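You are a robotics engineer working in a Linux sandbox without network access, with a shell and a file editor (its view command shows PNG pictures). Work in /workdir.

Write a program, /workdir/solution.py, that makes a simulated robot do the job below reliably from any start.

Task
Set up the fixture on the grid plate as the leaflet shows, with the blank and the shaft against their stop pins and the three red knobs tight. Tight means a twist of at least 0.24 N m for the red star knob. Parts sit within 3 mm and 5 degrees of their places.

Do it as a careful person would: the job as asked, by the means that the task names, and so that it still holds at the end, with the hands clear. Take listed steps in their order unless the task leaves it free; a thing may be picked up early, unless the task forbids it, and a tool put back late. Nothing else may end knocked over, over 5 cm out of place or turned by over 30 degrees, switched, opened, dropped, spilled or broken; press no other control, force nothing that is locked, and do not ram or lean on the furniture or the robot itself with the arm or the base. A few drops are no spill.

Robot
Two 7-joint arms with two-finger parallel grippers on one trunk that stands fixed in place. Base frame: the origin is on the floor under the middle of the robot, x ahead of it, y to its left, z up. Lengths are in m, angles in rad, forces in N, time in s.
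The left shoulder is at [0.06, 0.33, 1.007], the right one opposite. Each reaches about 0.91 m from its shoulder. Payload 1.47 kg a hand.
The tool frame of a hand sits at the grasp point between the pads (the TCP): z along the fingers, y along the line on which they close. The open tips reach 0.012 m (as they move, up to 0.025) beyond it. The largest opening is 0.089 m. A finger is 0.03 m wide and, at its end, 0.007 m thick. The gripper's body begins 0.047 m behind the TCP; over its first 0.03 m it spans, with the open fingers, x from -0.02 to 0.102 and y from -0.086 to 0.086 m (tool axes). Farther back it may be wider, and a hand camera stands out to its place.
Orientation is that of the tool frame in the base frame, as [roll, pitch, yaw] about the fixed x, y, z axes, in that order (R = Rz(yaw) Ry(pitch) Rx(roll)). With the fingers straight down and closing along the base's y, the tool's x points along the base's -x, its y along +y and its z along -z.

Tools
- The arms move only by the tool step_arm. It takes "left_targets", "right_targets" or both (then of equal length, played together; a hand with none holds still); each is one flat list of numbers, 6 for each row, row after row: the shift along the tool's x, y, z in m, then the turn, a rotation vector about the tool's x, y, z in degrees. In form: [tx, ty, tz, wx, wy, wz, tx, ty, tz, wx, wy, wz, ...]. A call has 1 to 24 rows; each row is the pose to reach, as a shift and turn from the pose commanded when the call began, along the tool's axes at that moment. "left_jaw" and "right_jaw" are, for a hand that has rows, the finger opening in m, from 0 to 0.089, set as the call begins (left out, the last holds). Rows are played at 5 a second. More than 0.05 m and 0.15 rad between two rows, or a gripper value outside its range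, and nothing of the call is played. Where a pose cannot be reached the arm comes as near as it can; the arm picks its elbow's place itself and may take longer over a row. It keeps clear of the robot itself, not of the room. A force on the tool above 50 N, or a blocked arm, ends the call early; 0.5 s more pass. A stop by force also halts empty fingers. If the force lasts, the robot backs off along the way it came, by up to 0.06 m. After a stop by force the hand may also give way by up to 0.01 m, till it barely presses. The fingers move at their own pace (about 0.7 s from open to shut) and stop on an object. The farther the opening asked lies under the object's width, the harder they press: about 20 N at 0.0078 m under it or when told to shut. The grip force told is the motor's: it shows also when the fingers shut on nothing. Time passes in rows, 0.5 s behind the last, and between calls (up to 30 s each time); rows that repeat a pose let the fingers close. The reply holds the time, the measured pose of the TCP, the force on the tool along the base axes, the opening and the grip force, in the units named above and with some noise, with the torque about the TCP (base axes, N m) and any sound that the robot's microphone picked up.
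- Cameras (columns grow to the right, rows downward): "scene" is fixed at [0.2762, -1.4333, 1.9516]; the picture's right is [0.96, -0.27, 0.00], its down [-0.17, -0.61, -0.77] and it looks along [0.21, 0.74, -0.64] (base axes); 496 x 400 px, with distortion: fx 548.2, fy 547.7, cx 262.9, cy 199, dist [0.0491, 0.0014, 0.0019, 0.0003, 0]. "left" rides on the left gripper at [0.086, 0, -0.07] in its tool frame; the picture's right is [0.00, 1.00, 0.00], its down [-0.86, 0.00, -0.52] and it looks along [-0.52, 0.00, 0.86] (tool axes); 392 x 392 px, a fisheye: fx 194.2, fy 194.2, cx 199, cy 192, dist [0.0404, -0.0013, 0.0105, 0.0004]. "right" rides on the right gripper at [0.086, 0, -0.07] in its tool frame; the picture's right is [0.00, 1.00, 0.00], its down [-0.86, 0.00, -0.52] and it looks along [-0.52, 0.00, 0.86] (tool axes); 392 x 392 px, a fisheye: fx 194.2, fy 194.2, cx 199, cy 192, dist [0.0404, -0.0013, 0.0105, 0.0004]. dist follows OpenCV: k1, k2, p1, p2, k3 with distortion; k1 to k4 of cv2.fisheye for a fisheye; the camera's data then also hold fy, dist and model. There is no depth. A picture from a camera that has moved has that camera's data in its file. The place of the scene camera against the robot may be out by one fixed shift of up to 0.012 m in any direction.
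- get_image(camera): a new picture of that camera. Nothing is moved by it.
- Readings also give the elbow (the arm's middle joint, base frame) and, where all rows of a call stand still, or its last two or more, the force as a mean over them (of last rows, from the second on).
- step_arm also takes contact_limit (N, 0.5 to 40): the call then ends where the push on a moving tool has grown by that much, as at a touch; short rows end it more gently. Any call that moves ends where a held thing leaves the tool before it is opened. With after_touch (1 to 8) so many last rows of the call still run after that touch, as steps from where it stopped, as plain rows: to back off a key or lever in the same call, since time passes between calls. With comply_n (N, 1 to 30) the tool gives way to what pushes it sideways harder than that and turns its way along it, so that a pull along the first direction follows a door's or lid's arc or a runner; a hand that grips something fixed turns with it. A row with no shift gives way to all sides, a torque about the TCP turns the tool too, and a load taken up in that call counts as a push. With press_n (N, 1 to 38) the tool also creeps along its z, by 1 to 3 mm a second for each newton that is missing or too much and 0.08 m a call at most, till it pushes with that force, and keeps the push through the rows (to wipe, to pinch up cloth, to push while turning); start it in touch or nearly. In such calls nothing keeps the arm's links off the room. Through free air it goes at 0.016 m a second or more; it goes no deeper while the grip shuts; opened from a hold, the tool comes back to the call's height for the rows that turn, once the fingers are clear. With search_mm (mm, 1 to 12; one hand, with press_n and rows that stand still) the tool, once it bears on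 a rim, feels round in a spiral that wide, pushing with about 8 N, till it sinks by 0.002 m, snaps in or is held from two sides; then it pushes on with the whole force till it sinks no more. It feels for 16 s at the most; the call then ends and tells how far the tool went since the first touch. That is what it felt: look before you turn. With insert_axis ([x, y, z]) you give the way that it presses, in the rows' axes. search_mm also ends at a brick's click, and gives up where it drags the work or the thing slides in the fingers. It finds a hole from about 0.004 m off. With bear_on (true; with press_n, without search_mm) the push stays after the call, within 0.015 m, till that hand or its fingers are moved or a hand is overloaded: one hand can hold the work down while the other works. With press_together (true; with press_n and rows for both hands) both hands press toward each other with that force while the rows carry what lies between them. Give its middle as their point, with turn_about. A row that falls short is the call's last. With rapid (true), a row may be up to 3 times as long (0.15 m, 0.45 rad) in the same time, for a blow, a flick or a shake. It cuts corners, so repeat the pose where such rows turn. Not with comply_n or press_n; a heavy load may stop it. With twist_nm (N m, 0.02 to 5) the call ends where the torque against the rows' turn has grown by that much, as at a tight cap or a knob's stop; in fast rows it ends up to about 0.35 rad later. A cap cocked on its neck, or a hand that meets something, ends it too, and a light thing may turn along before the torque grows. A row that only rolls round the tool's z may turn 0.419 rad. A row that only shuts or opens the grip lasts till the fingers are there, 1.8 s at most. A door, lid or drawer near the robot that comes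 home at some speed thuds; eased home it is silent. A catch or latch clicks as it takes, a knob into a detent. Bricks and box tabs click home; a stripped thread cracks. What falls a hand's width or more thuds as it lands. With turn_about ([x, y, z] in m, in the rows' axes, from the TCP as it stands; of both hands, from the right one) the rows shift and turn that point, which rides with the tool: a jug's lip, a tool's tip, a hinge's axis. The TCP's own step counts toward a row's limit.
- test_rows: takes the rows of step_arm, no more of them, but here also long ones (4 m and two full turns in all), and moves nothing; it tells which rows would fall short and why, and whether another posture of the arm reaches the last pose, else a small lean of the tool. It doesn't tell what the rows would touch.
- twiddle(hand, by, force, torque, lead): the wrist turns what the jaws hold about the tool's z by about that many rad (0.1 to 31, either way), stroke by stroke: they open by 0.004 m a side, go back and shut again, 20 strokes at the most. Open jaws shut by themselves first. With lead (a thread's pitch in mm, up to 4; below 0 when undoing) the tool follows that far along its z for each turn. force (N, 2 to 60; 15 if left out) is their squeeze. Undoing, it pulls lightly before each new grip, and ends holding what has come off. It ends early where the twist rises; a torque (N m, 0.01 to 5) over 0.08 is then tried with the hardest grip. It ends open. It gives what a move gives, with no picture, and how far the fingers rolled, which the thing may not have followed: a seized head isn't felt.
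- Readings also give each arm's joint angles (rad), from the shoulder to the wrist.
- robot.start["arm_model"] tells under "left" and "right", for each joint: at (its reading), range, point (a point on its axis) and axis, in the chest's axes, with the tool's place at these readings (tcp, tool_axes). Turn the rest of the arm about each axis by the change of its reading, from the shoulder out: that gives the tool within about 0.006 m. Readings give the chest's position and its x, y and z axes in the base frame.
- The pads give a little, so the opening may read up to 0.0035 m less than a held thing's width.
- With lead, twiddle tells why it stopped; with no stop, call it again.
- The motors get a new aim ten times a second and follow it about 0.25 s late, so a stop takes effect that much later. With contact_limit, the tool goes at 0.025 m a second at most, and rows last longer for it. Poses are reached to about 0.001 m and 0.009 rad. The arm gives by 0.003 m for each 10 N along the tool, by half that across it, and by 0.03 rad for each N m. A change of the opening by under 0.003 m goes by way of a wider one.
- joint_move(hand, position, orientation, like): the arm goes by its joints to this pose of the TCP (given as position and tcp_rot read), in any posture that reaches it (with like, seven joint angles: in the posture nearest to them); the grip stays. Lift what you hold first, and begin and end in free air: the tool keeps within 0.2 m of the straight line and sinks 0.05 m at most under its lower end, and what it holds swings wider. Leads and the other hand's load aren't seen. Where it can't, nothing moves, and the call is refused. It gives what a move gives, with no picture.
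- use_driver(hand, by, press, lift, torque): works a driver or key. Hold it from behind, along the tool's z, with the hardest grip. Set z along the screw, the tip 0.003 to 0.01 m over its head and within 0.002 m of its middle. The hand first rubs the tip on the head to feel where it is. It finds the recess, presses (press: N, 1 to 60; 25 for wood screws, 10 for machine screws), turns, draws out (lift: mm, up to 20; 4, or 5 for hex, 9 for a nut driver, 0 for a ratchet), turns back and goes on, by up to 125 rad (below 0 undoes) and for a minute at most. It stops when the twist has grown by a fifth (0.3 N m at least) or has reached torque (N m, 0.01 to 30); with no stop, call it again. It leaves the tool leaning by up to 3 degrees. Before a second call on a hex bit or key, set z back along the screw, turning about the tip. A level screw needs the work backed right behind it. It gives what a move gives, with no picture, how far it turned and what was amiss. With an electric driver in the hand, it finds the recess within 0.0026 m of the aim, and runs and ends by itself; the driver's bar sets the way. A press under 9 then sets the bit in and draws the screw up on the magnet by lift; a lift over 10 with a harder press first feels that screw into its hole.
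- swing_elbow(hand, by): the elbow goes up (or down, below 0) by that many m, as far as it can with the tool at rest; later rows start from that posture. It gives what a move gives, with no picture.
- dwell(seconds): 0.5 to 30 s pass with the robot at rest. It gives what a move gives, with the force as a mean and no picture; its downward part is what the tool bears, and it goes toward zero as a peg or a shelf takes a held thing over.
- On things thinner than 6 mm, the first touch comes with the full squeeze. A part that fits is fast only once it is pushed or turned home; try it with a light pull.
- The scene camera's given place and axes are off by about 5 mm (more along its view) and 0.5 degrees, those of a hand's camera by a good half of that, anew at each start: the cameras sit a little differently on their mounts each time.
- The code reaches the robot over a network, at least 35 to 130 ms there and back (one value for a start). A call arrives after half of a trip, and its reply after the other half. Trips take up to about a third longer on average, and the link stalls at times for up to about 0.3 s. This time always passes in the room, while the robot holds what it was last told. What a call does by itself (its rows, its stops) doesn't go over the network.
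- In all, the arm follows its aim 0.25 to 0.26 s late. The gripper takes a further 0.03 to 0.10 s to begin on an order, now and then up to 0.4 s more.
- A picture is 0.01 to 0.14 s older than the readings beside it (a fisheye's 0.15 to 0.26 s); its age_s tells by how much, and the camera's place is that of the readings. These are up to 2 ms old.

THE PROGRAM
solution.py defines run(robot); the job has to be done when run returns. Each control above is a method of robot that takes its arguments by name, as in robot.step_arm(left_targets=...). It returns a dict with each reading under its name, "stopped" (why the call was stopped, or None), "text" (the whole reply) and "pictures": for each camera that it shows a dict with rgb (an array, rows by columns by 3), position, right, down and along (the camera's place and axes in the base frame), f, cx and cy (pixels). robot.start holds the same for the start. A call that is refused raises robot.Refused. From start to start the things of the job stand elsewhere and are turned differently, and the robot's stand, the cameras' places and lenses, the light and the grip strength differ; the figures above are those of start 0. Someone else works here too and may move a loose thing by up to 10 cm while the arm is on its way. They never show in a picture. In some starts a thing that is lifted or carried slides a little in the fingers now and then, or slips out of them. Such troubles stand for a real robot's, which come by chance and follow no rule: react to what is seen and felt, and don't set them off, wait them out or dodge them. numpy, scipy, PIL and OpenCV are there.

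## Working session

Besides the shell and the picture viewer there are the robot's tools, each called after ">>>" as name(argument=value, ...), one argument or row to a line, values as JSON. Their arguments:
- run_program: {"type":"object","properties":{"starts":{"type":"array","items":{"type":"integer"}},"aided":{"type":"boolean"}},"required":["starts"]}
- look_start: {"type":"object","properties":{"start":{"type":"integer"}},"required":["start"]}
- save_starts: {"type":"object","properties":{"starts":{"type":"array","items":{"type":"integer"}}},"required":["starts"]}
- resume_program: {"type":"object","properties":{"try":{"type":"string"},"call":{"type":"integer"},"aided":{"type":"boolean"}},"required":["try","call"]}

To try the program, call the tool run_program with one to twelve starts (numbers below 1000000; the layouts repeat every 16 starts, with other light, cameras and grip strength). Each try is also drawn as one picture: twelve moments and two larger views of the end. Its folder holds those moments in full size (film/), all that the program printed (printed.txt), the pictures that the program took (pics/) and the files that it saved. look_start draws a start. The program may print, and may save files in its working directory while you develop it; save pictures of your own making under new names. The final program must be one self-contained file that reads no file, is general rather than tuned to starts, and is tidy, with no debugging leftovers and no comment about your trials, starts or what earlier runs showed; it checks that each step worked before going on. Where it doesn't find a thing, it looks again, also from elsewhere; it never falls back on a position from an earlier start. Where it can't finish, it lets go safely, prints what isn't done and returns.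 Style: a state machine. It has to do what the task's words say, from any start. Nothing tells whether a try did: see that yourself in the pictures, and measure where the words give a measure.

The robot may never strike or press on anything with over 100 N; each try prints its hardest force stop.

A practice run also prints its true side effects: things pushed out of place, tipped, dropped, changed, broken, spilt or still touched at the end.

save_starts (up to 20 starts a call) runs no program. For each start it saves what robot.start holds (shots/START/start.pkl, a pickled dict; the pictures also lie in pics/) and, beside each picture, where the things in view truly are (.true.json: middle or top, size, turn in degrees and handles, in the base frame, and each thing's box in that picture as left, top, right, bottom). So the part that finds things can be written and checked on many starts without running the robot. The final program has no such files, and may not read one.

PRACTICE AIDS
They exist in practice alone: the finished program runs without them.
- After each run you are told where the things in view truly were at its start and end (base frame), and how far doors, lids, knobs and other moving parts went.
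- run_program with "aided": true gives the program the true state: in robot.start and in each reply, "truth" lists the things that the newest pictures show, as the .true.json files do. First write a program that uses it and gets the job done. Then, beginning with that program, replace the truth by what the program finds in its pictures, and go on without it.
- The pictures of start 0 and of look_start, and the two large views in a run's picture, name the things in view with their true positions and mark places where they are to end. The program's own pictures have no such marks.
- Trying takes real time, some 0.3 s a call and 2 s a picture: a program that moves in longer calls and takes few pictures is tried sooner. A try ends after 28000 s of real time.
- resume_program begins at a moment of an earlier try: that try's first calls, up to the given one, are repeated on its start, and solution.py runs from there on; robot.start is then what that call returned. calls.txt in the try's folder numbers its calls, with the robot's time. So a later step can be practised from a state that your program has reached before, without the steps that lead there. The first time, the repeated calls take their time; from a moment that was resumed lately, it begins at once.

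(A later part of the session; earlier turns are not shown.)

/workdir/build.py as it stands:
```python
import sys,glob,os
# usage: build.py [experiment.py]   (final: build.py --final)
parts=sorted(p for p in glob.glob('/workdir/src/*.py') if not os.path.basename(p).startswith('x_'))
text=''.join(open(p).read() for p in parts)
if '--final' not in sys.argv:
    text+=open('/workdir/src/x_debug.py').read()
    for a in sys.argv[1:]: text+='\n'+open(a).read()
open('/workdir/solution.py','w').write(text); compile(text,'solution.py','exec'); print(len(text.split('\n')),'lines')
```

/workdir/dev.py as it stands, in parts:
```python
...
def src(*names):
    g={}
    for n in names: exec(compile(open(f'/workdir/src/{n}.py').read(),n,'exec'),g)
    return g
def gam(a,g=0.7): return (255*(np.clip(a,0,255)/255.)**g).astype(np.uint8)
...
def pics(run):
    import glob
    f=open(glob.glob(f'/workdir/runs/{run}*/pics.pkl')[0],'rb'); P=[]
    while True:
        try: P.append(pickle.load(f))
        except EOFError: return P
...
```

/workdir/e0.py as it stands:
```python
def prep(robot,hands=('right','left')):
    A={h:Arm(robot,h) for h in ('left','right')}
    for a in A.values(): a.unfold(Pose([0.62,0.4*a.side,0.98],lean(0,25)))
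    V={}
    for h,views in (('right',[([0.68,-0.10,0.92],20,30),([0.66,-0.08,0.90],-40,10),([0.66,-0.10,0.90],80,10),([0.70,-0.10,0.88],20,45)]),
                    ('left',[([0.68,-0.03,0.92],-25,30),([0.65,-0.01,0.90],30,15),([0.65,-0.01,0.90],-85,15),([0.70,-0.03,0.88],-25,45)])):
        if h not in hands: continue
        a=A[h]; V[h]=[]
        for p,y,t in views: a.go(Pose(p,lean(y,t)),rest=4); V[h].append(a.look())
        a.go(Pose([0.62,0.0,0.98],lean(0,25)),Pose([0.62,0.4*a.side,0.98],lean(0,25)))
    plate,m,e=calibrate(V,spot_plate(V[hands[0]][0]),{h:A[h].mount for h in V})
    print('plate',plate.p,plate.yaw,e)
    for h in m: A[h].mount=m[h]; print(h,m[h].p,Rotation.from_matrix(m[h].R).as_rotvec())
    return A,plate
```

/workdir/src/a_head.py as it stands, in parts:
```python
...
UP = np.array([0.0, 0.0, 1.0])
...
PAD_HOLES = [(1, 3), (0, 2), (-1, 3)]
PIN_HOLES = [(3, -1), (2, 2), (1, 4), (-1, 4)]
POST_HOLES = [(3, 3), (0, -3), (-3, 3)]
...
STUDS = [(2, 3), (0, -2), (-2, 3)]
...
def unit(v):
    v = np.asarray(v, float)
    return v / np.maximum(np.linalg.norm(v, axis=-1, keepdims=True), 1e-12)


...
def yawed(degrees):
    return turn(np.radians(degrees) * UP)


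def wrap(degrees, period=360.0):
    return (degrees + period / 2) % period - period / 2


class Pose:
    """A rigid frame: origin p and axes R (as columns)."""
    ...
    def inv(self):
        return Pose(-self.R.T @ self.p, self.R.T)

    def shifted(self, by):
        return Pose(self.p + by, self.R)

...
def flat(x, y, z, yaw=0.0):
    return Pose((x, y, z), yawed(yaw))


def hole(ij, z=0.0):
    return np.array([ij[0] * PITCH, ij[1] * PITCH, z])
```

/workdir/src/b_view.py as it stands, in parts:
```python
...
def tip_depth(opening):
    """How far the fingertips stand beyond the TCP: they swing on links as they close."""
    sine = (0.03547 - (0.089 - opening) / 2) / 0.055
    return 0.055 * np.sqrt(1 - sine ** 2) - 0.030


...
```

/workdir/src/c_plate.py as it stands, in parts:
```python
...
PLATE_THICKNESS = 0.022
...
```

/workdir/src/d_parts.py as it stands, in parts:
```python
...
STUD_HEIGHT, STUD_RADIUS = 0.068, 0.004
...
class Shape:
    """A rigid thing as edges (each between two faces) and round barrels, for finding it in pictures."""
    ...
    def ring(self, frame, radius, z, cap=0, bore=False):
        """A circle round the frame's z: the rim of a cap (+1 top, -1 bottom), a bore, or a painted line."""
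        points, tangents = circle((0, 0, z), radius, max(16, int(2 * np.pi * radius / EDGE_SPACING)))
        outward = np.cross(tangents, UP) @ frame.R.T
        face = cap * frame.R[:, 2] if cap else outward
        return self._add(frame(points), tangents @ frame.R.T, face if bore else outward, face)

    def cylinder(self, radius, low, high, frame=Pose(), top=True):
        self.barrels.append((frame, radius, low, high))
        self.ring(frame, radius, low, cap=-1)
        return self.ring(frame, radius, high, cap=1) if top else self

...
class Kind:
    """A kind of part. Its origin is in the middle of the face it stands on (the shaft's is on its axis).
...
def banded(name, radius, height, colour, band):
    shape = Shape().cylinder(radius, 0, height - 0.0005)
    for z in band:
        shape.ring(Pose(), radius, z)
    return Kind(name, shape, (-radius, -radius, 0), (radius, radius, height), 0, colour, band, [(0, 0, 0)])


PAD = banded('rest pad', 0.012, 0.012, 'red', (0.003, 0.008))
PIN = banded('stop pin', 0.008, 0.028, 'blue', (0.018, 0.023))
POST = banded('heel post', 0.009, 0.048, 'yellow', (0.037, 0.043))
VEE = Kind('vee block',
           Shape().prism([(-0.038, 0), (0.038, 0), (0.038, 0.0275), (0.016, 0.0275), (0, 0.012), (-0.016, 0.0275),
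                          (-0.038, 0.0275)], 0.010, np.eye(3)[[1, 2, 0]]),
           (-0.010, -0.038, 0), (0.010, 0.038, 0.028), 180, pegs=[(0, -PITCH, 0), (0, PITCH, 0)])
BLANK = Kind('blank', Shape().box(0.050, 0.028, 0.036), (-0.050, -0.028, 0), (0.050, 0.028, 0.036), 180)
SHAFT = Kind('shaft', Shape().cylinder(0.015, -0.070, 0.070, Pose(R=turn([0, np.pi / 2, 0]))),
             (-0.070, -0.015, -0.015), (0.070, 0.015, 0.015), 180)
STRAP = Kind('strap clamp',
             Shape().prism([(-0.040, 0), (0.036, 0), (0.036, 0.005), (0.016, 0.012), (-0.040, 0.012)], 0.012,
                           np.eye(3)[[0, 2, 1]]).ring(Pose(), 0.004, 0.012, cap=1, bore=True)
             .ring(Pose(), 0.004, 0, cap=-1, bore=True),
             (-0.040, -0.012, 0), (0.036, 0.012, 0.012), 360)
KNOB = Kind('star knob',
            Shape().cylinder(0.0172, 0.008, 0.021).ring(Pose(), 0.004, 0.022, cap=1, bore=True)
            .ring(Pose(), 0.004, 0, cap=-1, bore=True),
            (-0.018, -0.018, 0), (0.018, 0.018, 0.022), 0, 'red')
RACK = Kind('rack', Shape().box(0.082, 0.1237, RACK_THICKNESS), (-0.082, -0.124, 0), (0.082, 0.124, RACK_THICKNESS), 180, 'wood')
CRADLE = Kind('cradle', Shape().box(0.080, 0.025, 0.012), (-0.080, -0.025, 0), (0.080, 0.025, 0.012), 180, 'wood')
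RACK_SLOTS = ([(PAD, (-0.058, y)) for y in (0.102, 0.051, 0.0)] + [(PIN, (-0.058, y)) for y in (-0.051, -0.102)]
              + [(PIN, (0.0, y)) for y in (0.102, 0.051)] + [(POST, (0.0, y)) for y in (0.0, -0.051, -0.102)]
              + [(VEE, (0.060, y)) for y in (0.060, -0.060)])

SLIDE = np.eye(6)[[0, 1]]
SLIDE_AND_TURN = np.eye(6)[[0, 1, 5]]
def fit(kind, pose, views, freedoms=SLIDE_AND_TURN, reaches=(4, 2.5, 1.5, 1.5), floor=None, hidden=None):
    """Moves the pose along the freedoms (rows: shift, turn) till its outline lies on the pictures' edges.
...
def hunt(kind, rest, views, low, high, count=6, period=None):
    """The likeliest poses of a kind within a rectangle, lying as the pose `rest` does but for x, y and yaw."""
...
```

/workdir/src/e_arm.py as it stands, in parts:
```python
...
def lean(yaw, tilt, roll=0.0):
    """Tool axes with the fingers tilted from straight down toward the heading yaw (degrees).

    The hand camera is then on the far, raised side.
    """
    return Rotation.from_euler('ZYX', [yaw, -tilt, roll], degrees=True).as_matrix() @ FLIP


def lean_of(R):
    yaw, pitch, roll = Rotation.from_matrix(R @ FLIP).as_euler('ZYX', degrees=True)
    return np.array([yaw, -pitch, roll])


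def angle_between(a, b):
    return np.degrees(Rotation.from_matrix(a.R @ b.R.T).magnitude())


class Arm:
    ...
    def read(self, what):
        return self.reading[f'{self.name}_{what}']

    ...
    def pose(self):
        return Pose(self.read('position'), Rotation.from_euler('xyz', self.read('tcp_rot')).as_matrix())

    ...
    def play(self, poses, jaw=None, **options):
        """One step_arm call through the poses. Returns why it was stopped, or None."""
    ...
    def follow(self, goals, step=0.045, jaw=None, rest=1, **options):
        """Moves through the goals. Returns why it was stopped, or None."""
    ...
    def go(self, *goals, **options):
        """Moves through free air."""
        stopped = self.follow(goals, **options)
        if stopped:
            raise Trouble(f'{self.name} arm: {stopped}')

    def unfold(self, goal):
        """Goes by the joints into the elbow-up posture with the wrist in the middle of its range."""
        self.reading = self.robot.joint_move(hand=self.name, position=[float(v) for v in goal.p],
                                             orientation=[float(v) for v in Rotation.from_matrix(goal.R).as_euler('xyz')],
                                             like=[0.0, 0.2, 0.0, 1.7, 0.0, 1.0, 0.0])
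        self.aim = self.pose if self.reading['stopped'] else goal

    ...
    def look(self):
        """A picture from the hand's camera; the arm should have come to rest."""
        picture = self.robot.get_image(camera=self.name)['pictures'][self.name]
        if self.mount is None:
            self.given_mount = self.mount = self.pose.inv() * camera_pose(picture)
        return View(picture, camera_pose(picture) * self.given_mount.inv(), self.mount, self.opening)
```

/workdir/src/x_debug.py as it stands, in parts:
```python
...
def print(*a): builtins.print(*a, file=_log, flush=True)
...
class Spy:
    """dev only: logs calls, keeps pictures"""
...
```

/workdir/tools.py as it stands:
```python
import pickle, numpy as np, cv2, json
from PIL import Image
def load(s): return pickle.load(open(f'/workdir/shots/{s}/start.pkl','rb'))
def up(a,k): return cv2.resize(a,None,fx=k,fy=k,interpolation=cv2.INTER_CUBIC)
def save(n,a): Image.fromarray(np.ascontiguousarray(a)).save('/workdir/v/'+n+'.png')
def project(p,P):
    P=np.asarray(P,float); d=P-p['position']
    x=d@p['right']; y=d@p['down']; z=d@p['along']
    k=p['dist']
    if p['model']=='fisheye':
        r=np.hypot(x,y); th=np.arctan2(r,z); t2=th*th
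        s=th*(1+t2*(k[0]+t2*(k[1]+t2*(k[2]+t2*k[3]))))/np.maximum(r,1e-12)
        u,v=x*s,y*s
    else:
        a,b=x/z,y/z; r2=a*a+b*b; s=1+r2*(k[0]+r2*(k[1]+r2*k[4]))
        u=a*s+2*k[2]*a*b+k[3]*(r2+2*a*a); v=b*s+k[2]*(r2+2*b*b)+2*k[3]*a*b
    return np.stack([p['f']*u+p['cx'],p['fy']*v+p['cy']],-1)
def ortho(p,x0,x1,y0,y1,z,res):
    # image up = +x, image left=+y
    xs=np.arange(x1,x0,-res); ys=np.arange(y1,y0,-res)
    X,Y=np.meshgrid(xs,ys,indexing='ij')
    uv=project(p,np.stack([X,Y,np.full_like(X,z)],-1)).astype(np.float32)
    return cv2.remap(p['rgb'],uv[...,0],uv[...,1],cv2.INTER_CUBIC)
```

```bash
cd /workdir && python3 - <<'E'
p='src/d_parts.py'; s=open(p).read()
s=s.replace("""    shape = Shape().cylinder(radius, 0, height - 0.0005)
""","""    shape = Shape().cylinder(radius, 0, height - 0.0015, top=False)
    shape.ring(Pose(), radius - 0.0003, height - 0.0015, cap=1)
""")
s=s.replace("'blue', (0.018, 0.023))","'blue', (0.0208, 0.025))").replace("'yellow', (0.037, 0.043))","'yellow', (0.036, 0.043))").replace("'red', (0.003, 0.008))","'red', (0.003, 0.009))")
s=s.replace("(VEE, (0.060, y))","(VEE, (0.0595, y))").replace("-0.058, y","-0.0582, y")
open(p,'w').write(s)
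E
cat > src/f_plan.py <<'E'


# ---------------------------------------------------------------- choosing grasps

WRIST_BACK, WRIST_OFFSET = 0.247, 0.076
EASY_REACH, FULL_REACH = 0.600, 0.640
FINGER_HALF_WIDTH = 0.015
JAW_GAP = 0.005
TILTS = (0, 8, 15, 20, 25, 30, 35, 40, 45)

# For each kind: the hand's headings on it, the width between the fingers, and the heights on
# the part for the fingers' lowest corner, best first.
GRIPS = {PAD: ((0,), 0.024, (0.002,)),
         PIN: ((0,), 0.016, (0.006, 0.014)),
         POST: ((0,), 0.018, (0.018, 0.028)),
         VEE: ((0,), 0.076, (0.004, 0.010)),
         BLANK: ((0,), 0.056, (0.008, 0.014)),
         SHAFT: ((0,), 0.030, (-0.009,)),
         STRAP: ((0, 180), 0.024, (0.002,)),
         KNOB: ((0,), 0.035, (0.005,))}


class Thing:
    """A part, or something in the way, where it was last seen."""

    def __init__(self, kind, pose):
        self.kind, self.pose = kind, pose

    def gap(self, points):
        """How far points are from the thing and the space under it (negative inside)."""
        low, high = self.kind.low, self.kind.high
        local = self.pose.inv()(points)
        rounding = 0.0 if self.kind.period else high[0]
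        outside = np.abs(local[:, :2] - (low + high)[:2] / 2) - (high - low)[:2] / 2 + rounding
        beside = np.hypot(*np.maximum(outside, 0).T) + np.minimum(outside.max(1), 0) - rounding
        above = local[:, 2] - high[2]
        return np.hypot(np.maximum(beside, 0), np.maximum(above, 0)) + np.minimum(np.maximum(beside, above), 0)


def grid(x, y, z, spacing):
    """Points that fill a box given by three ranges, any of which may be a single value."""
    axes = [np.linspace(min(r), max(r), int(np.ceil(np.ptp(r) / spacing)) + 1) for r in (x, y, z)]
    return np.stack(np.meshgrid(*axes), -1).reshape(-1, 3)


@functools.lru_cache(maxsize=None)
def hand_points(opening):
    """Points on the gripper's surface, in the tool frame."""
    half, tip, wide = opening / 2, tip_depth(opening), FINGER_HALF_WIDTH
    parts = []
    for back in (0.0, 0.004, *np.arange(0.007, tip + 0.047, 0.004)):
        outer = half + np.interp(back, [0.0069, 0.007, 0.041, 0.045, 0.057, 0.065], [0.007, 0.0125, 0.0125, 0.018, 0.032, 0.042])
        parts += [grid((-wide, wide), (y,), (tip - back,), 0.004) for y in (half, outer)]
        parts += [grid((x,), (half, outer), (tip - back,), 0.004) for x in (-wide, wide)]
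    span = max(half + 0.042, 0.060)
    parts += [grid((-0.020, 0.020), (0, span), (-0.047,), 0.005), grid((0.020, 0.102), (0, 0.050), (-0.047,), 0.008),
              grid((-0.020,), (0, span), (-0.077, -0.047), 0.006), grid((-0.042,), (0, 0.050), (-0.160, -0.077), 0.010)]
    points = np.vstack(parts)
    return np.vstack([points, points * [1, -1, 1]])


def clearance(tool, opening, things):
    """The least room between the gripper and the things, up to 0.02 m."""
    points = tool(hand_points(round(opening, 3)))
    room = 0.02
    for thing in things:
        near = points[points[:, 2] < thing.pose.p[2] + thing.kind.high[2] + room]
        if len(near) and thing.gap(tool.p[None])[0] < 0.2:
            room = min(room, thing.gap(near).min())
    return room


def stretch(arm, tool):
    """The distance from shoulder to wrist that a pose of the tool needs."""
    flange = tool.inv()(arm.shoulder) + [0, 0, WRIST_BACK]
    return np.hypot(flange[2], np.hypot(*flange[:2]) - WRIST_OFFSET)


def bearing(arm, point):
    dx, dy, _ = point - arm.shoulder
    return np.degrees(np.arctan2(dy, dx))


def strain(arm, tool):
    """0 for a pose that the arm takes with ease, rising to infinity for one it cannot take."""
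    length, swing = stretch(arm, tool), abs(lean_of(tool.R)[0] - bearing(arm, tool.p))
    if length > FULL_REACH or swing > 135:
        return np.inf
    return 3 * (max(length - EASY_REACH, 0) / (FULL_REACH - EASY_REACH)) ** 2 + (swing / 120) ** 2


class Grasp:
    """A way to hold a kind: the tool's pose in the part's frame."""

    def __init__(self, kind, heading, tilt, height):
        self.kind, self.tilt, self.width = kind, tilt, GRIPS[kind][1]
        self.open = min(self.width + 2 * JAW_GAP, 0.089)
        setback = max(FINGER_HALF_WIDTH * (1 - tilt / 45), 0.005)
        corner = yawed(heading) @ [-setback, 0, height]
        R = lean(heading, tilt)
        self.tool = Pose(corner - R @ [-FINGER_HALF_WIDTH, 0, tip_depth(self.width)], R)

    def best_stance(self, arm, pose, things):
        """Of the poses that look the same as this one, the best for the hand: (cost, pose)."""
        best = (np.inf, pose)
        for yaw in np.arange(0, 360, self.kind.period or 10):
            stance = pose * flat(0, 0, 0, yaw)
            tool = stance * self.tool
            cost = strain(arm, tool)
            if cost < best[0]:
                room = min(clearance(tool, opening, things) for opening in (self.width, self.open))
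                cost += np.inf if room < 0.0005 else 4 * max(1 - room / 0.008, 0) ** 2
            if cost < best[0]:
                best = (cost, stance)
        return best


def grasps(kind):
    """All ways to hold a kind, each with a cost for how good a hold it is."""
    headings, _, heights = GRIPS[kind]
    for heading, tilt, (rank, height) in itertools.product(headings, TILTS, enumerate(heights)):
        yield 0.4 * rank + 0.5 * (tilt / 45) ** 2, Grasp(kind, heading, tilt, height)
E
sed -i '1i import functools\nimport itertools\n' src/a_head.py
cat >> src/d_parts.py <<'E'
E
python3 - <<'E'
p='/workdir/src/d_parts.py'; s=open(p).read()
s=s.replace("RACK_SLOTS = (","""STUD = Kind('stud', Shape().cylinder(STUD_RADIUS, 0, STUD_HEIGHT), (-STUD_RADIUS, -STUD_RADIUS, 0),
            (STUD_RADIUS, STUD_RADIUS, STUD_HEIGHT), 0)
RACK_SLOTS = (""",1)
open(p,'w').write(s)
E
cat > t8.py <<'E'
from dev import *
import time
g=src('a_head','b_view','c_plate','d_parts','e_arm','f_plan'); globals().update(g)
np.set_printoptions(precision=3,suppress=True)
class A:
    def __init__(s,n): s.name=n; s.shoulder=np.array([0.06,0.33 if n=='left' else -0.33,1.007])
arms=[A('left'),A('right')]
plate=flat(.72,-.08,.762)
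for rack in (flat(0.7191,0.2889,.74,-10),flat(.72,.29,.74,27),flat(.72,.29,.74,-27)):
    print('==')
    loose=[Thing(k,rack*flat(*xy,.02)) for k,xy in RACK_SLOTS]
    fixed=[Thing(STUD,plate*Pose(hole(ij))) for ij in STUDS]
    jobs=[(PAD,h) for h in PAD_HOLES]+[(PIN,h) for h in PIN_HOLES]+[(POST,h) for h in POST_HOLES]+[(VEE,(1,-1)),(VEE,(-1,-1))]
    for kind,ij in jobs:
        t=time.time()
        place=plate*Pose(hole(ij)); best=(np.inf,)
        for arm in arms:
            for c,gr in grasps(kind):
                c1,to=gr.best_stance(arm,place,fixed)
                if c+c1>=best[0]: continue
                for th in loose:
                    if th.kind is not kind: continue
                    c2,fr=gr.best_stance(arm,th.pose,[o for o in loose if o is not th])
                    if c+c1+c2<best[0]: best=(c+c1+c2,arm,gr,th,fr,to)
        if best[0]==np.inf: print(kind.name,ij,'NONE'); continue
        c,arm,gr,th,fr,to=best
        print(kind.name,ij,round(c,2),arm.name,'tilt',gr.tilt,'h',round(gr.tool.p[2],3),'from',(rack.inv()*th.pose).p[:2],round(fr.yaw),round(stretch(arm,fr*gr.tool),3),round(clearance(fr*gr.tool,gr.open,[o for o in loose if o is not th]),3),'to',round(to.yaw),round(stretch(arm,to*gr.tool),3),round(clearance(to*gr.tool,gr.open,fixed),3),'t',round(time.time()-t,1))
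        loose.remove(th); fixed.append(Thing(kind,place))
E
python3 t8.py
```

```text
==
rest pad (1, 3) 0.16 left tilt 20 h 0.031 from [-0.058  0.051] 0 0.452 0.009 to -10 0.605 0.011 t 0.3
rest pad (0, 2) 0.97 left tilt 35 h 0.031 from [-0.058 -0.   ] 0 0.396 0.013 to -30 0.539 0.005 t 0.5
rest pad (-1, 3) 0.79 left tilt 8 h 0.029 from [-0.058  0.102] 10 0.513 0.02 to -10 0.598 0.005 t 0.6
stop pin (3, -1) 0.22 right tilt 30 h 0.035 from [-0.058 -0.102] 40 0.595 0.014 to 20 0.589 0.017 t 0.3
stop pin (2, 2) 0.67 right tilt 45 h 0.034 from [-0.058 -0.051] 40 0.596 0.02 to 70 0.602 0.008 t 0.6
stop pin (1, 4) 0.48 left tilt 35 h 0.035 from [0.    0.051] 0 0.46 0.012 to -70 0.585 0.008 t 0.8
stop pin (-1, 4) 0.46 left tilt 35 h 0.035 from [0.    0.102] 10 0.472 0.02 to -70 0.527 0.008 t 1.5
heel post (3, 3) 1.02 left tilt 40 h 0.047 from [ 0.    -0.051] -10 0.434 0.016 to 0 0.603 0.007 t 0.3
heel post (0, -3) 0.71 right tilt 40 h 0.047 from [ 0.    -0.102] 40 0.601 0.02 to 80 0.555 0.011 t 0.7
heel post (-3, 3) 0.01 left tilt 0 h 0.043 from [0. 0.] 0 0.586 0.02 to -20 0.579 0.01 t 0.6
vee block (1, -1) NONE
vee block (-1, -1) 0.46 left tilt 35 h 0.026 from [ 0.059 -0.06 ] -10 0.513 0.02 to 0 0.589 0.007 t 0.1
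==
rest pad (1, 3) 0.16 left tilt 20 h 0.031 from [-0.058  0.102] 7 0.404 0.009 to -10 0.605 0.011 t 0.3
rest pad (0, 2) 0.97 left tilt 35 h 0.031 from [-0.058  0.051] -3 0.379 0.012 to -30 0.539 0.005 t 0.5
rest pad (-1, 3) 0.79 left tilt 8 h 0.029 from [-0.058  0.   ] -3 0.501 0.009 to -10 0.598 0.005 t 0.6
stop pin (3, -1) 0.65 right tilt 40 h 0.035 from [-0.058 -0.102] 37 0.603 0.017 to 50 0.584 0.006 t 0.4
stop pin (2, 2) 0.68 right tilt 45 h 0.034 from [-0.058 -0.051] 37 0.603 0.02 to 70 0.602 0.008 t 0.5
stop pin (1, 4) 0.48 left tilt 35 h 0.035 from [0.    0.102] 7 0.408 0.015 to -70 0.585 0.008 t 0.8
stop pin (-1, 4) 0.46 left tilt 35 h 0.035 from [0.    0.051] -3 0.429 0.012 to -70 0.527 0.008 t 1.3
heel post (3, 3) 1.02 left tilt 40 h 0.047 from [0. 0.] -3 0.439 0.012 to 0 0.603 0.007 t 0.3
heel post (0, -3) NONE
heel post (-3, 3) 0.04 left tilt 8 h 0.045 from [ 0.    -0.051] -3 0.579 0.011 to -10 0.546 0.011 t 0.5
vee block (1, -1) 3.38 left tilt 45 h 0.032 from [0.059 0.06 ] 27 0.473 0.02 to 0 0.613 0.002 t 0.1
vee block (-1, -1) 0.38 left tilt 30 h 0.026 from [ 0.059 -0.06 ] 27 0.573 0.013 to 0 0.601 0.013 t 0.1
==
rest pad (1, 3) 0.16 left tilt 20 h 0.031 from [-0.058  0.   ] 3 0.45 0.009 to -10 0.605 0.011 t 0.3
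rest pad (0, 2) 0.97 left tilt 35 h 0.031 from [-0.058  0.051] 3 0.425 0.012 to -30 0.539 0.005 t 0.5
rest pad (-1, 3) 0.79 left tilt 8 h 0.029 from [-0.058  0.102] 3 0.549 0.02 to -10 0.598 0.005 t 0.6
stop pin (3, -1) 0.22 right tilt 30 h 0.035 from [-0.058 -0.102] 43 0.597 0.019 to 20 0.589 0.017 t 0.3
stop pin (2, 2) 0.72 right tilt 45 h 0.034 from [-0.058 -0.051] 43 0.605 0.018 to 70 0.602 0.008 t 0.6
stop pin (1, 4) 0.48 left tilt 35 h 0.035 from [0.    0.102] 3 0.5 0.011 to -70 0.585 0.008 t 0.8
stop pin (-1, 4) 0.48 left tilt 35 h 0.035 from [0.    0.051] -17 0.481 0.012 to -70 0.527 0.008 t 1.3
heel post (3, 3) 1.02 left tilt 40 h 0.047 from [ 0.    -0.051] -7 0.42 0.012 to 0 0.603 0.007 t 0.3
heel post (0, -3) 0.71 right tilt 40 h 0.047 from [ 0.    -0.102] 43 0.587 0.02 to 80 0.555 0.011 t 0.7
heel post (-3, 3) 0.01 left tilt 0 h 0.043 from [0. 0.] -7 0.587 0.02 to -20 0.579 0.01 t 0.5
vee block (1, -1) NONE
vee block (-1, -1) 0.48 left tilt 35 h 0.026 from [ 0.059 -0.06 ] -27 0.499 0.02 to 0 0.589 0.007 t 0.1
```

```bash
cd /workdir && python3 - <<'E'
p='/workdir/src/e_arm.py'; s=open(p).read()
s=s.replace("""    def unfold(self, goal):""","""    def trim(self, goal):
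        \"\"\"Takes out what is left between the tool and its goal, by the tool's own readings.\"\"\"
        for _ in range(3):
            self.aim = self.pose
            if np.linalg.norm(self.aim.p - goal.p) < 0.00025 and angle_between(self.aim, goal) < 0.25:
                break
            self.go(goal, rest=2)
        self.aim = self.pose

    def grip(self, opening):
        self.play([self.aim] * 2, jaw=opening)

    def unfold(self, goal):""")
open(p,'w').write(s)
E
cat > e2.py <<'E'
def plan(arms,kind,sources,loose,place,fixed):
    best=(np.inf,)
    for arm in arms:
        for c,gr in grasps(kind):
            c1,to=gr.best_stance(arm,place,fixed)
            if c+c1>=best[0]: continue
            for th in sources:
                c2,fr=gr.best_stance(arm,th.pose,[o for o in loose if o is not th])
                if c+c1+c2<best[0]: best=(c+c1+c2,arm,gr,th,fr,to)
    return best
def high(p,z=0.94): return Pose([p.p[0],p.p[1],z],p.R)
def park(a): return Pose([0.55,0.47*a.side,0.98],lean(0,25))
def run(robot):
    robot=Spy(robot); A,plate=prep(robot); bench=plate.p[2]-PLATE_THICKNESS
    A['right'].go(park(A['right']))
    a=A['left']; V=[]
    for p,y,t in (([0.62,0.26,0.92],0,28),([0.56,0.22,0.88],0,30)):
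        a.go(Pose(p,lean(y,t)),rest=3); V.append(a.look())
    c=hunt(RACK,flat(0,0,bench),V,(0.5,0.1),(0.85,0.45),count=1)
    rack,sup=fit(RACK,c[0][0],V); rack=flat(*rack.p,wrap(rack.yaw,180))
    loose=[Thing(k,rack*flat(*xy,.02)) for k,xy in RACK_SLOTS]
    fixed=[Thing(STUD,plate*Pose(hole(ij))) for ij in STUDS]
    jobs=[(PAD,h) for h in PAD_HOLES]+[(PIN,h) for h in PIN_HOLES]+[(POST,h) for h in POST_HOLES]+[(VEE,(-1,-1))]
    for kind,ij in jobs:
        place=plate*Pose(hole(ij))
        best=plan(A.values(),kind,[t for t in loose if t.kind is kind],loose,place,fixed)
        if best[0]==np.inf: print('none',kind.name,ij); continue
        c,arm,gr,th,fr,to=best; print('==',kind.name,ij,arm.name,gr.tilt,fr.yaw,to.yaw); robot.tag=kind.name
        try:
            if arm is not a: a.go(high(a.aim,0.96),park(a)); a=arm
            tool=fr*gr.tool
            a.go(high(a.aim),high(tool),tool.shifted(0.05*UP),jaw=gr.open,rest=3)
            v=a.look(); q,sup=fit(kind,fr,[v],SLIDE_AND_TURN if kind.period else SLIDE,floor=fr.p[2]); print('refit',(q.p-fr.p)*1000,sup)
            tool=q*gr.tool
            a.trim(tool.shifted(0.035*UP))
            print('down',a.follow([tool],step=0.01,contact_limit=4,rest=2),(a.pose.p-tool.p)*1000)
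            a.grip(0); held=a.pose.inv()*q; print('width',a.opening)
            a.go(a.aim.shifted(0.02*UP),step=0.008)
            tool=to*held.inv()
            a.go(high(a.aim),high(tool),tool.shifted(0.02*UP),rest=3)
            v=a.look(); g0=a.pose*held; hd=unit(a.pose.R[:,0]*[1,1,0]); ax=a.pose.R[:,1]
            g1,sup=fit(kind,g0,[v],np.array([[*hd,0,0,0],[*ax,0,0,0]])); print('inhand',np.round([(g1.p-g0.p)@hd*1000,(g1.p-g0.p)@ax*1000],2),sup)
            a.trim(tool.shifted(0.016*UP))
            st=a.follow([tool.shifted(-0.002*UP)],step=0.004,contact_limit=4,rest=2); print('insert',st,(a.pose.p-tool.p)*1000)
            if a.pose.p[2]-tool.p[2]>0.003:
                st=a.play([a.aim]*3,press_n=10,search_mm=4,insert_axis=[float(x) for x in a.aim.R.T@-UP]); print('search',st,(a.pose.p-tool.p)*1000)
            a.grip(gr.open)
            a.go(a.aim.shifted(0.05*UP),rest=3)
            v=a.look(); q,sup=fit(kind,place,[v],SLIDE_AND_TURN if kind.period else SLIDE,floor=place.p[2]); print('placed',(q.p-place.p)*1000,sup)
        except Trouble as e:
            print('TROUBLE',e); break
        loose.remove(th); fixed.append(Thing(kind,place))
    a.go(high(a.aim,0.96),park(a))
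E
python3 build.py e0.py e2.py
```

```text
851 lines
```

>>> run_program(
  starts=[0],
)

```text
start 0: the program ran to its end; ended at 347 s after 186 calls; force stops 0; side effects: none; picture: runs/008_start0/film.png
truly, at the start (base frame, m): red-banded rest pad middle [0.566, 0.334, 0.76], turned -94.0 degrees; red-banded rest pad middle [0.563, 0.283, 0.76], turned -94.0 degrees; red-banded rest pad middle [0.559, 0.232, 0.76], turned -94.0 degrees; blue-banded stop pin middle [0.556, 0.181, 0.768], turned -94.0 degrees; blue-banded stop pin middle [0.553, 0.13, 0.768], turned -94.0 degrees; blue-banded stop pin middle [0.624, 0.33, 0.768], turned -94.0 degrees; blue-banded stop pin middle [0.621, 0.279, 0.768], turned -94.0 degrees; yellow-banded heel post middle [0.617, 0.228, 0.778], turned -94.0 degrees; yellow-banded heel post middle [0.614, 0.177, 0.778], turned -94.0 degrees; yellow-banded heel post middle [0.611, 0.126, 0.778], turned -94.0 degrees; black vee block middle [0.681, 0.284, 0.768], turned -94.0 degrees; black vee block middle [0.673, 0.164, 0.768], turned -94.0 degrees; square aluminium blank middle [0.86, -0.346, 0.758], turned -105.0 degrees; turned aluminium shaft middle [0.815, -0.484, 0.763], turned -65.0 degrees; steel strap clamp middle [0.59, -0.328, 0.746], turned -96.0 degrees; steel strap clamp middle [0.558, -0.233, 0.746], turned -72.0 degrees
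truly, at the end (base frame, m): red-banded rest pad middle [0.69, 0.01, 0.762], turned -100.0 degrees; red-banded rest pad middle [0.75, 0.01, 0.762], turned -100.0 degrees; red-banded rest pad middle [0.72, -0.02, 0.762], turned -80.0 degrees; blue-banded stop pin middle [0.81, -0.11, 0.77], turned -122.0 degrees; blue-banded stop pin middle [0.78, -0.02, 0.77], turned -71.0 degrees; blue-banded stop pin middle [0.69, 0.04, 0.77], turned -160.0 degrees; blue-banded stop pin middle [0.75, 0.04, 0.77], turned -159.0 degrees; yellow-banded heel post middle [0.617, 0.228, 0.778], turned -94.0 degrees; yellow-banded heel post middle [0.81, 0.01, 0.78], turned -80.0 degrees; yellow-banded heel post middle [0.72, -0.17, 0.78], turned -55.0 degrees; black vee block middle [0.681, 0.284, 0.768], turned -94.0 degrees; black vee block middle [0.673, 0.164, 0.768], turned -94.0 degrees; square aluminium blank middle [0.86, -0.346, 0.758], turned -105.0 degrees; turned aluminium shaft middle [0.815, -0.484, 0.763], turned -65.0 degrees; steel strap clamp middle [0.59, -0.328, 0.746], turned -96.0 degrees; steel strap clamp middle [0.558, -0.233, 0.746], turned -72.0 degrees
```

```bash
cd /workdir && grep -v '^  #' runs/008_start0/log.txt; echo; awk '/== rest pad \(1, 3/,/== rest pad \(0/' runs/008_start0/log.txt | cut -c1-260; tail -8 runs/008_start0/log.txt | cut -c1-400
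```

```text
plate [ 0.7198 -0.0805  0.7621] -0.05356016239191234 0.13440078353437795
right [ 0.0857  0.0025 -0.0709] [-0.425  -0.4248  1.5257]
left [ 0.0845  0.0025 -0.0675] [-0.427  -0.4267  1.5262]
== rest pad (1, 3) left 20 -3.838285819755073 -10.053560162391916
refit [ 0.1327 -0.3767  0.    ] 0.79167724
down None [-0.4052 -0.3355  0.3037]
width 0.0238
inhand [0.06 1.24] 0.6021568
insert None [0.1125 0.1229 0.    ]
placed [ 0.0947 -0.7437  0.    ] 0.7789854
== rest pad (0, 2) right 20 46.16171418024493 59.94643983760808
refit [-0.1214 -0.3321  0.    ] 0.7117285
down None [ 0.1205  0.7819 -0.6963]
width 0.0239
inhand [-0.2   0.35] 0.6256496
insert None [ 0.1578 -0.5293  0.1   ]
placed [0.3552 0.0541 0.    ] 0.77810645
== rest pad (-1, 3) left 8 -3.838285819755073 -10.053560162391916
refit [-0.1153 -0.4488  0.    ] 0.78679246
down None [-0.6805  0.2724 -0.314 ]
width 0.024
inhand [-0.33  0.98] 0.55738616
insert None [ 0.2678  0.3584 -0.1   ]
placed [ 0.5694 -0.2885  0.    ] 0.7453886
== stop pin (3, -1) right 25 46.16171418024493 19.946439837608086
refit [ 0.5801 -1.5302  0.    ] 0.7553678
down None [0.3372 0.4948 0.3626]
width 0.0161
inhand [ 0.67 -0.19] 0.7085885
insert stopped in row 4 (right hand): the force on the tool changed by as much as was asked; the commanded pose now lies on the row's line, as far along as the tool got [ 0.1433  0.0991 10.8   ]
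search stopped in row 3 (right hand): it sank and bears again, or is held from two sides; the commanded pose is now the measured one [-0.8567 -0.5009 -0.3   ]
placed [-1.2817  0.5106  0.    ] 0.6550716
== stop pin (2, 2) right 45 46.16171418024493 69.94643983760808
refit [-0.0718  0.4559  0.    ] 0.5833333
down None [-0.1575  0.3754 -0.6266]
width 0.0158
inhand [0.11 0.41] 0.9166667
insert None [ 0.2443  0.0751 -0.1   ]
placed [-0.88    0.0397  0.    ] 0.9166667
== stop pin (1, 4) left 35 -3.838285819755073 -70.05356016239189
refit [-1.8189 -0.2784  0.    ] 0.82258064
down None [0.6531 0.0753 0.6763]
width 0.0159
inhand [0.79 1.16] 0.510034
insert stopped in row 4 (left hand): the force on the tool changed by as much as was asked; the commanded pose now lies on the row's line, as far along as the tool got [ 0.9593 -0.4136 11.6   ]
search stopped in row 3 (left hand): it sank and bears again, or is held from two sides; the commanded pose is now the measured one [-0.8407  3.5864 -0.3   ]
placed [-1.8627  0.6501  0.    ] 0.83585423
== stop pin (-1, 4) left 35 -3.838285819755073 -70.05356016239189
refit [-1.9716 -0.1666  0.    ] 0.8064516
down None [-0.1082  0.6779  0.2763]
width 0.0161
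inhand [0.5  1.05] 0.51775
insert stopped in row 4 (left hand): the force on the tool changed by as much as was asked; the commanded pose now lies on the row's line, as far along as the tool got [ 0.8382 -0.2201 11.9   ]
search stopped in row 3 (left hand): it sank and bears again, or is held from two sides; the commanded pose is now the measured one [-1.1618  3.7799 -0.1   ]
placed [-1.9055  0.76    0.    ] 0.8345681
== heel post (3, 3) left 40 -13.838285819755075 -0.05356016239191234
refit [ 0.0008 -0.1855  0.    ] 0.962963
down None [-0.2685  0.5342 -0.442 ]
width 0.0176
inhand [-0.2   0.77] 0.52
insert None [0.1659 0.116  0.4   ]
placed [ 0.2427 -0.4213  0.    ] 1.0
== heel post (0, -3) right 8 36.16171418024493 69.94643983760808
refit [-0.9886 -1.2085  0.    ] 0.7662356
down None [ 0.0078 -0.4005  0.0066]
width 0.018
inhand [0.85 0.61] 0.53395736
insert stopped in row 4 (right hand): the force on the tool changed by as much as was asked; the commanded pose now lies on the row's line, as far along as the tool got [-0.0948 -0.4029 10.2   ]
search None [-0.6948 -0.6029 -1.7   ]
TROUBLE right arm: fell short

== rest pad (1, 3) left 20 -3.838285819755073 -10.053560162391916
  #26 55.1 step l n11 [0.5603, 0.282, 0.8402] [-3.7, 20.0, 0.1] F[-0.3, 0.1, 0.2] T[0.0, 0.03, 0.02] o0.0339 g0.0 q4=2.384 {'left_jaw': 0.034}  
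  #27 pic 10 left
refit [ 0.1327 -0.3767  0.    ] 0.79167724
  #28 56.3 step l n3 [0.5589, 0.282, 0.8255] [-3.7, 20.0, 0.1] F[0.0, -0.3, 0.9] T[-0.02, 0.01, -0.03] o0.0339 g0.1 q4=2.381   
  #29 57.5 step l n3 [0.5601, 0.2818, 0.8263] [-4.2, 20.0, 0.1] F[0.4, 0.7, -1.3] T[0.01, 0.0, 0.02] o0.0339 g0.1 q4=2.377   
  #30 58.6 step l n3 [0.5602, 0.2818, 0.8252] [-3.6, 19.9, -0.4] F[-0.6, 0.6, -0.1] T[-0.01, 0.02, 0.0] o0.0339 g0.0 q4=2.377   
  #31 61.1 step l n7 [0.5594, 0.2815, 0.791] [-3.8, 20.1, 0.1] F[-0.2, 0.0, -0.2] T[0.01, 0.01, 0.01] o0.0339 g0.0 q4=2.353 {'contact_limit': 4}  
down None [-0.4052 -0.3355  0.3037]
  #32 62.2 step l n2 [0.5593, 0.2819, 0.7911] [-3.8, 20.1, 0.2] F[0.7, 2.3, 0.1] T[0.05, 0.01, 0.01] o0.0238 g20.1 q4=2.353 {'left_jaw': 0.0}  
width 0.0238
  #33 63.8 step l n5 [0.5593, 0.2818, 0.8112] [-3.8, 20.1, 0.1] F[0.7, -0.2, -1.3] T[0.01, -0.02, -0.01] o0.0238 g19.9 q4=2.37   
  #34 68.8 step l n20 [0.7449, 0.0094, 0.8143] [-10.0, 20.4, 0.3] F[0.2, 0.5, -1.0] T[0.0, -0.02, -0.04] o0.0238 g20.0 q4=1.134   
  #35 pic 11 left
inhand [0.06 1.24] 0.6021568
  #36 70.0 step l n3 [0.7469, 0.0102, 0.808] [-10.5, 19.9, 0.3] F[-0.4, 0.6, -0.4] T[0.0, 0.0, 0.01] o0.0238 g20.2 q4=1.11   
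  #37 71.2 step l n3 [0.7471, 0.0101, 0.8101] [-10.1, 19.9, 0.3] F[-0.5, -0.3, -0.2] T[0.0, 0.01, 0.03] o0.0238 g19.7 q4=1.107   
  #38 72.4 step l n3 [0.7465, 0.01, 0.8089] [-10.0, 20.4, 0.3] F[0.0, 0.4, -0.2] T[-0.01, 0.03, 0.05] o0.0238 g19.8 q4=1.126   
  #39 74.5 step l n8 [0.7468, 0.0102, 0.7931] [-9.9, 20.4, -0.2] F[-1.3, 0.3, 2.9] T[0.04, 0.03, 0.03] o0.0238 g20.0 q4=1.126 {'contact_limit': 4}  
insert None [0.1125 0.1229 0.    ]
  #40 75.7 step l n2 [0.7468, 0.0102, 0.7912] [-9.9, 19.9, -0.1] F[0.3, 0.1, 0.3] T[-0.02, -0.01, -0.01] o0.0339 g0.1 q4=1.112 {'left_jaw': 0.034}  
  #41 77.2 step l n5 [0.7461, 0.0106, 0.8415] [-9.9, 19.9, -0.1] F[0.6, -0.1, -0.2] T[0.01, -0.02, -0.03] o0.0339 g0.1 q4=1.108   
  #42 pic 12 left
placed [ 0.0947 -0.7437  0.    ] 0.7789854
== rest pad (0, 2) right 20 46.16171418024493 59.94643983760808
  #182 322.0 step r n8 [0.7194, -0.1721, 0.8171] [69.9, 7.8, -0.1] F[-1.1, -0.9, 0.1] T[-0.01, 0.01, -0.01] o0.018 g19.9 q4=1.274 {'contact_limit': 4} stopped in row 4 (right hand): the force on the tool changed by as much as was asked; the commanded pose now lies on the row's line, as far along as the tool got 
insert stopped in row 4 (right hand): the force on the tool changed by as much as was asked; the commanded pose now lies on the row's line, as far along as the tool got [-0.0948 -0.4029 10.2   ]
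  #183 340.0 step r n3 [0.7188, -0.1723, 0.8052] [69.1, 8.2, -0.4] F[0.1, -0.5, 8.5] T[0.01, 0.06, -0.01] o0.0174 g20.2 q4=1.3 {'press_n': 10, 'search_mm': 4, 'insert_axis': [-0.1356, -0.0016, 0.9908]}  ['the right tool went since the first touch: [-0.0005, 0.0, -0.0019]']
search None [-0.6948 -0.6029 -1.7   ]
  #184 341.6 step r n2 [0.7188, -0.1723, 0.8052] [69.1, 8.2, -0.4] F[-0.1, -0.4, -0.3] T[0.01, 0.04, -0.01] o0.0281 g0.1 q4=1.302 {'right_jaw': 0.028}  
  #185 343.2 step r n5 [0.7184, -0.1729, 0.8483] [69.5, 8.1, 0.1] F[-0.5, -0.1, 0.3] T[-0.01, 0.01, 0.01] o0.0281 g0.1 q4=1.262   
TROUBLE right arm: fell short
  #186 346.9 step r n16 [0.5473, -0.4696, 0.9812] [-0.2, 24.9, -0.2] F[-0.5, -0.3, 0.7] T[0.0, 0.01, 0.01] o0.0281 g0.1 q4=2.297   
```

```bash
cd /workdir && cat > t9.py <<'E'
from dev import *
P=pics('008_start0')
print([(i,p['tag'],p['cam']) for i,p in enumerate(P)][10:])
idx=[10,11,12,25,26,27,31,32,33,34,35]
ims=[up(gam(P[i]['rgb'],0.6)[130:290,130:270],3) for i in idx]
ims.append(ims[0]*0)
save('a',np.vstack([np.hstack(ims[k:k+4]) for k in (0,4,8)]))
E
python3 t9.py
```

```text
[(10, 'rest pad', 'left'), (11, 'rest pad', 'left'), (12, 'rest pad', 'left'), (13, 'rest pad', 'right'), (14, 'rest pad', 'right'), (15, 'rest pad', 'right'), (16, 'rest pad', 'left'), (17, 'rest pad', 'left'), (18, 'rest pad', 'left'), (19, 'stop pin', 'right'), (20, 'stop pin', 'right'), (21, 'stop pin', 'right'), (22, 'stop pin', 'right'), (23, 'stop pin', 'right'), (24, 'stop pin', 'right'), (25, 'stop pin', 'left'), (26, 'stop pin', 'left'), (27, 'stop pin', 'left'), (28, 'stop pin', 'left'), (29, 'stop pin', 'left'), (30, 'stop pin', 'left'), (31, 'heel post', 'left'), (32, 'heel post', 'left'), (33, 'heel post', 'left'), (34, 'heel post', 'right'), (35, 'heel post', 'right')]
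```

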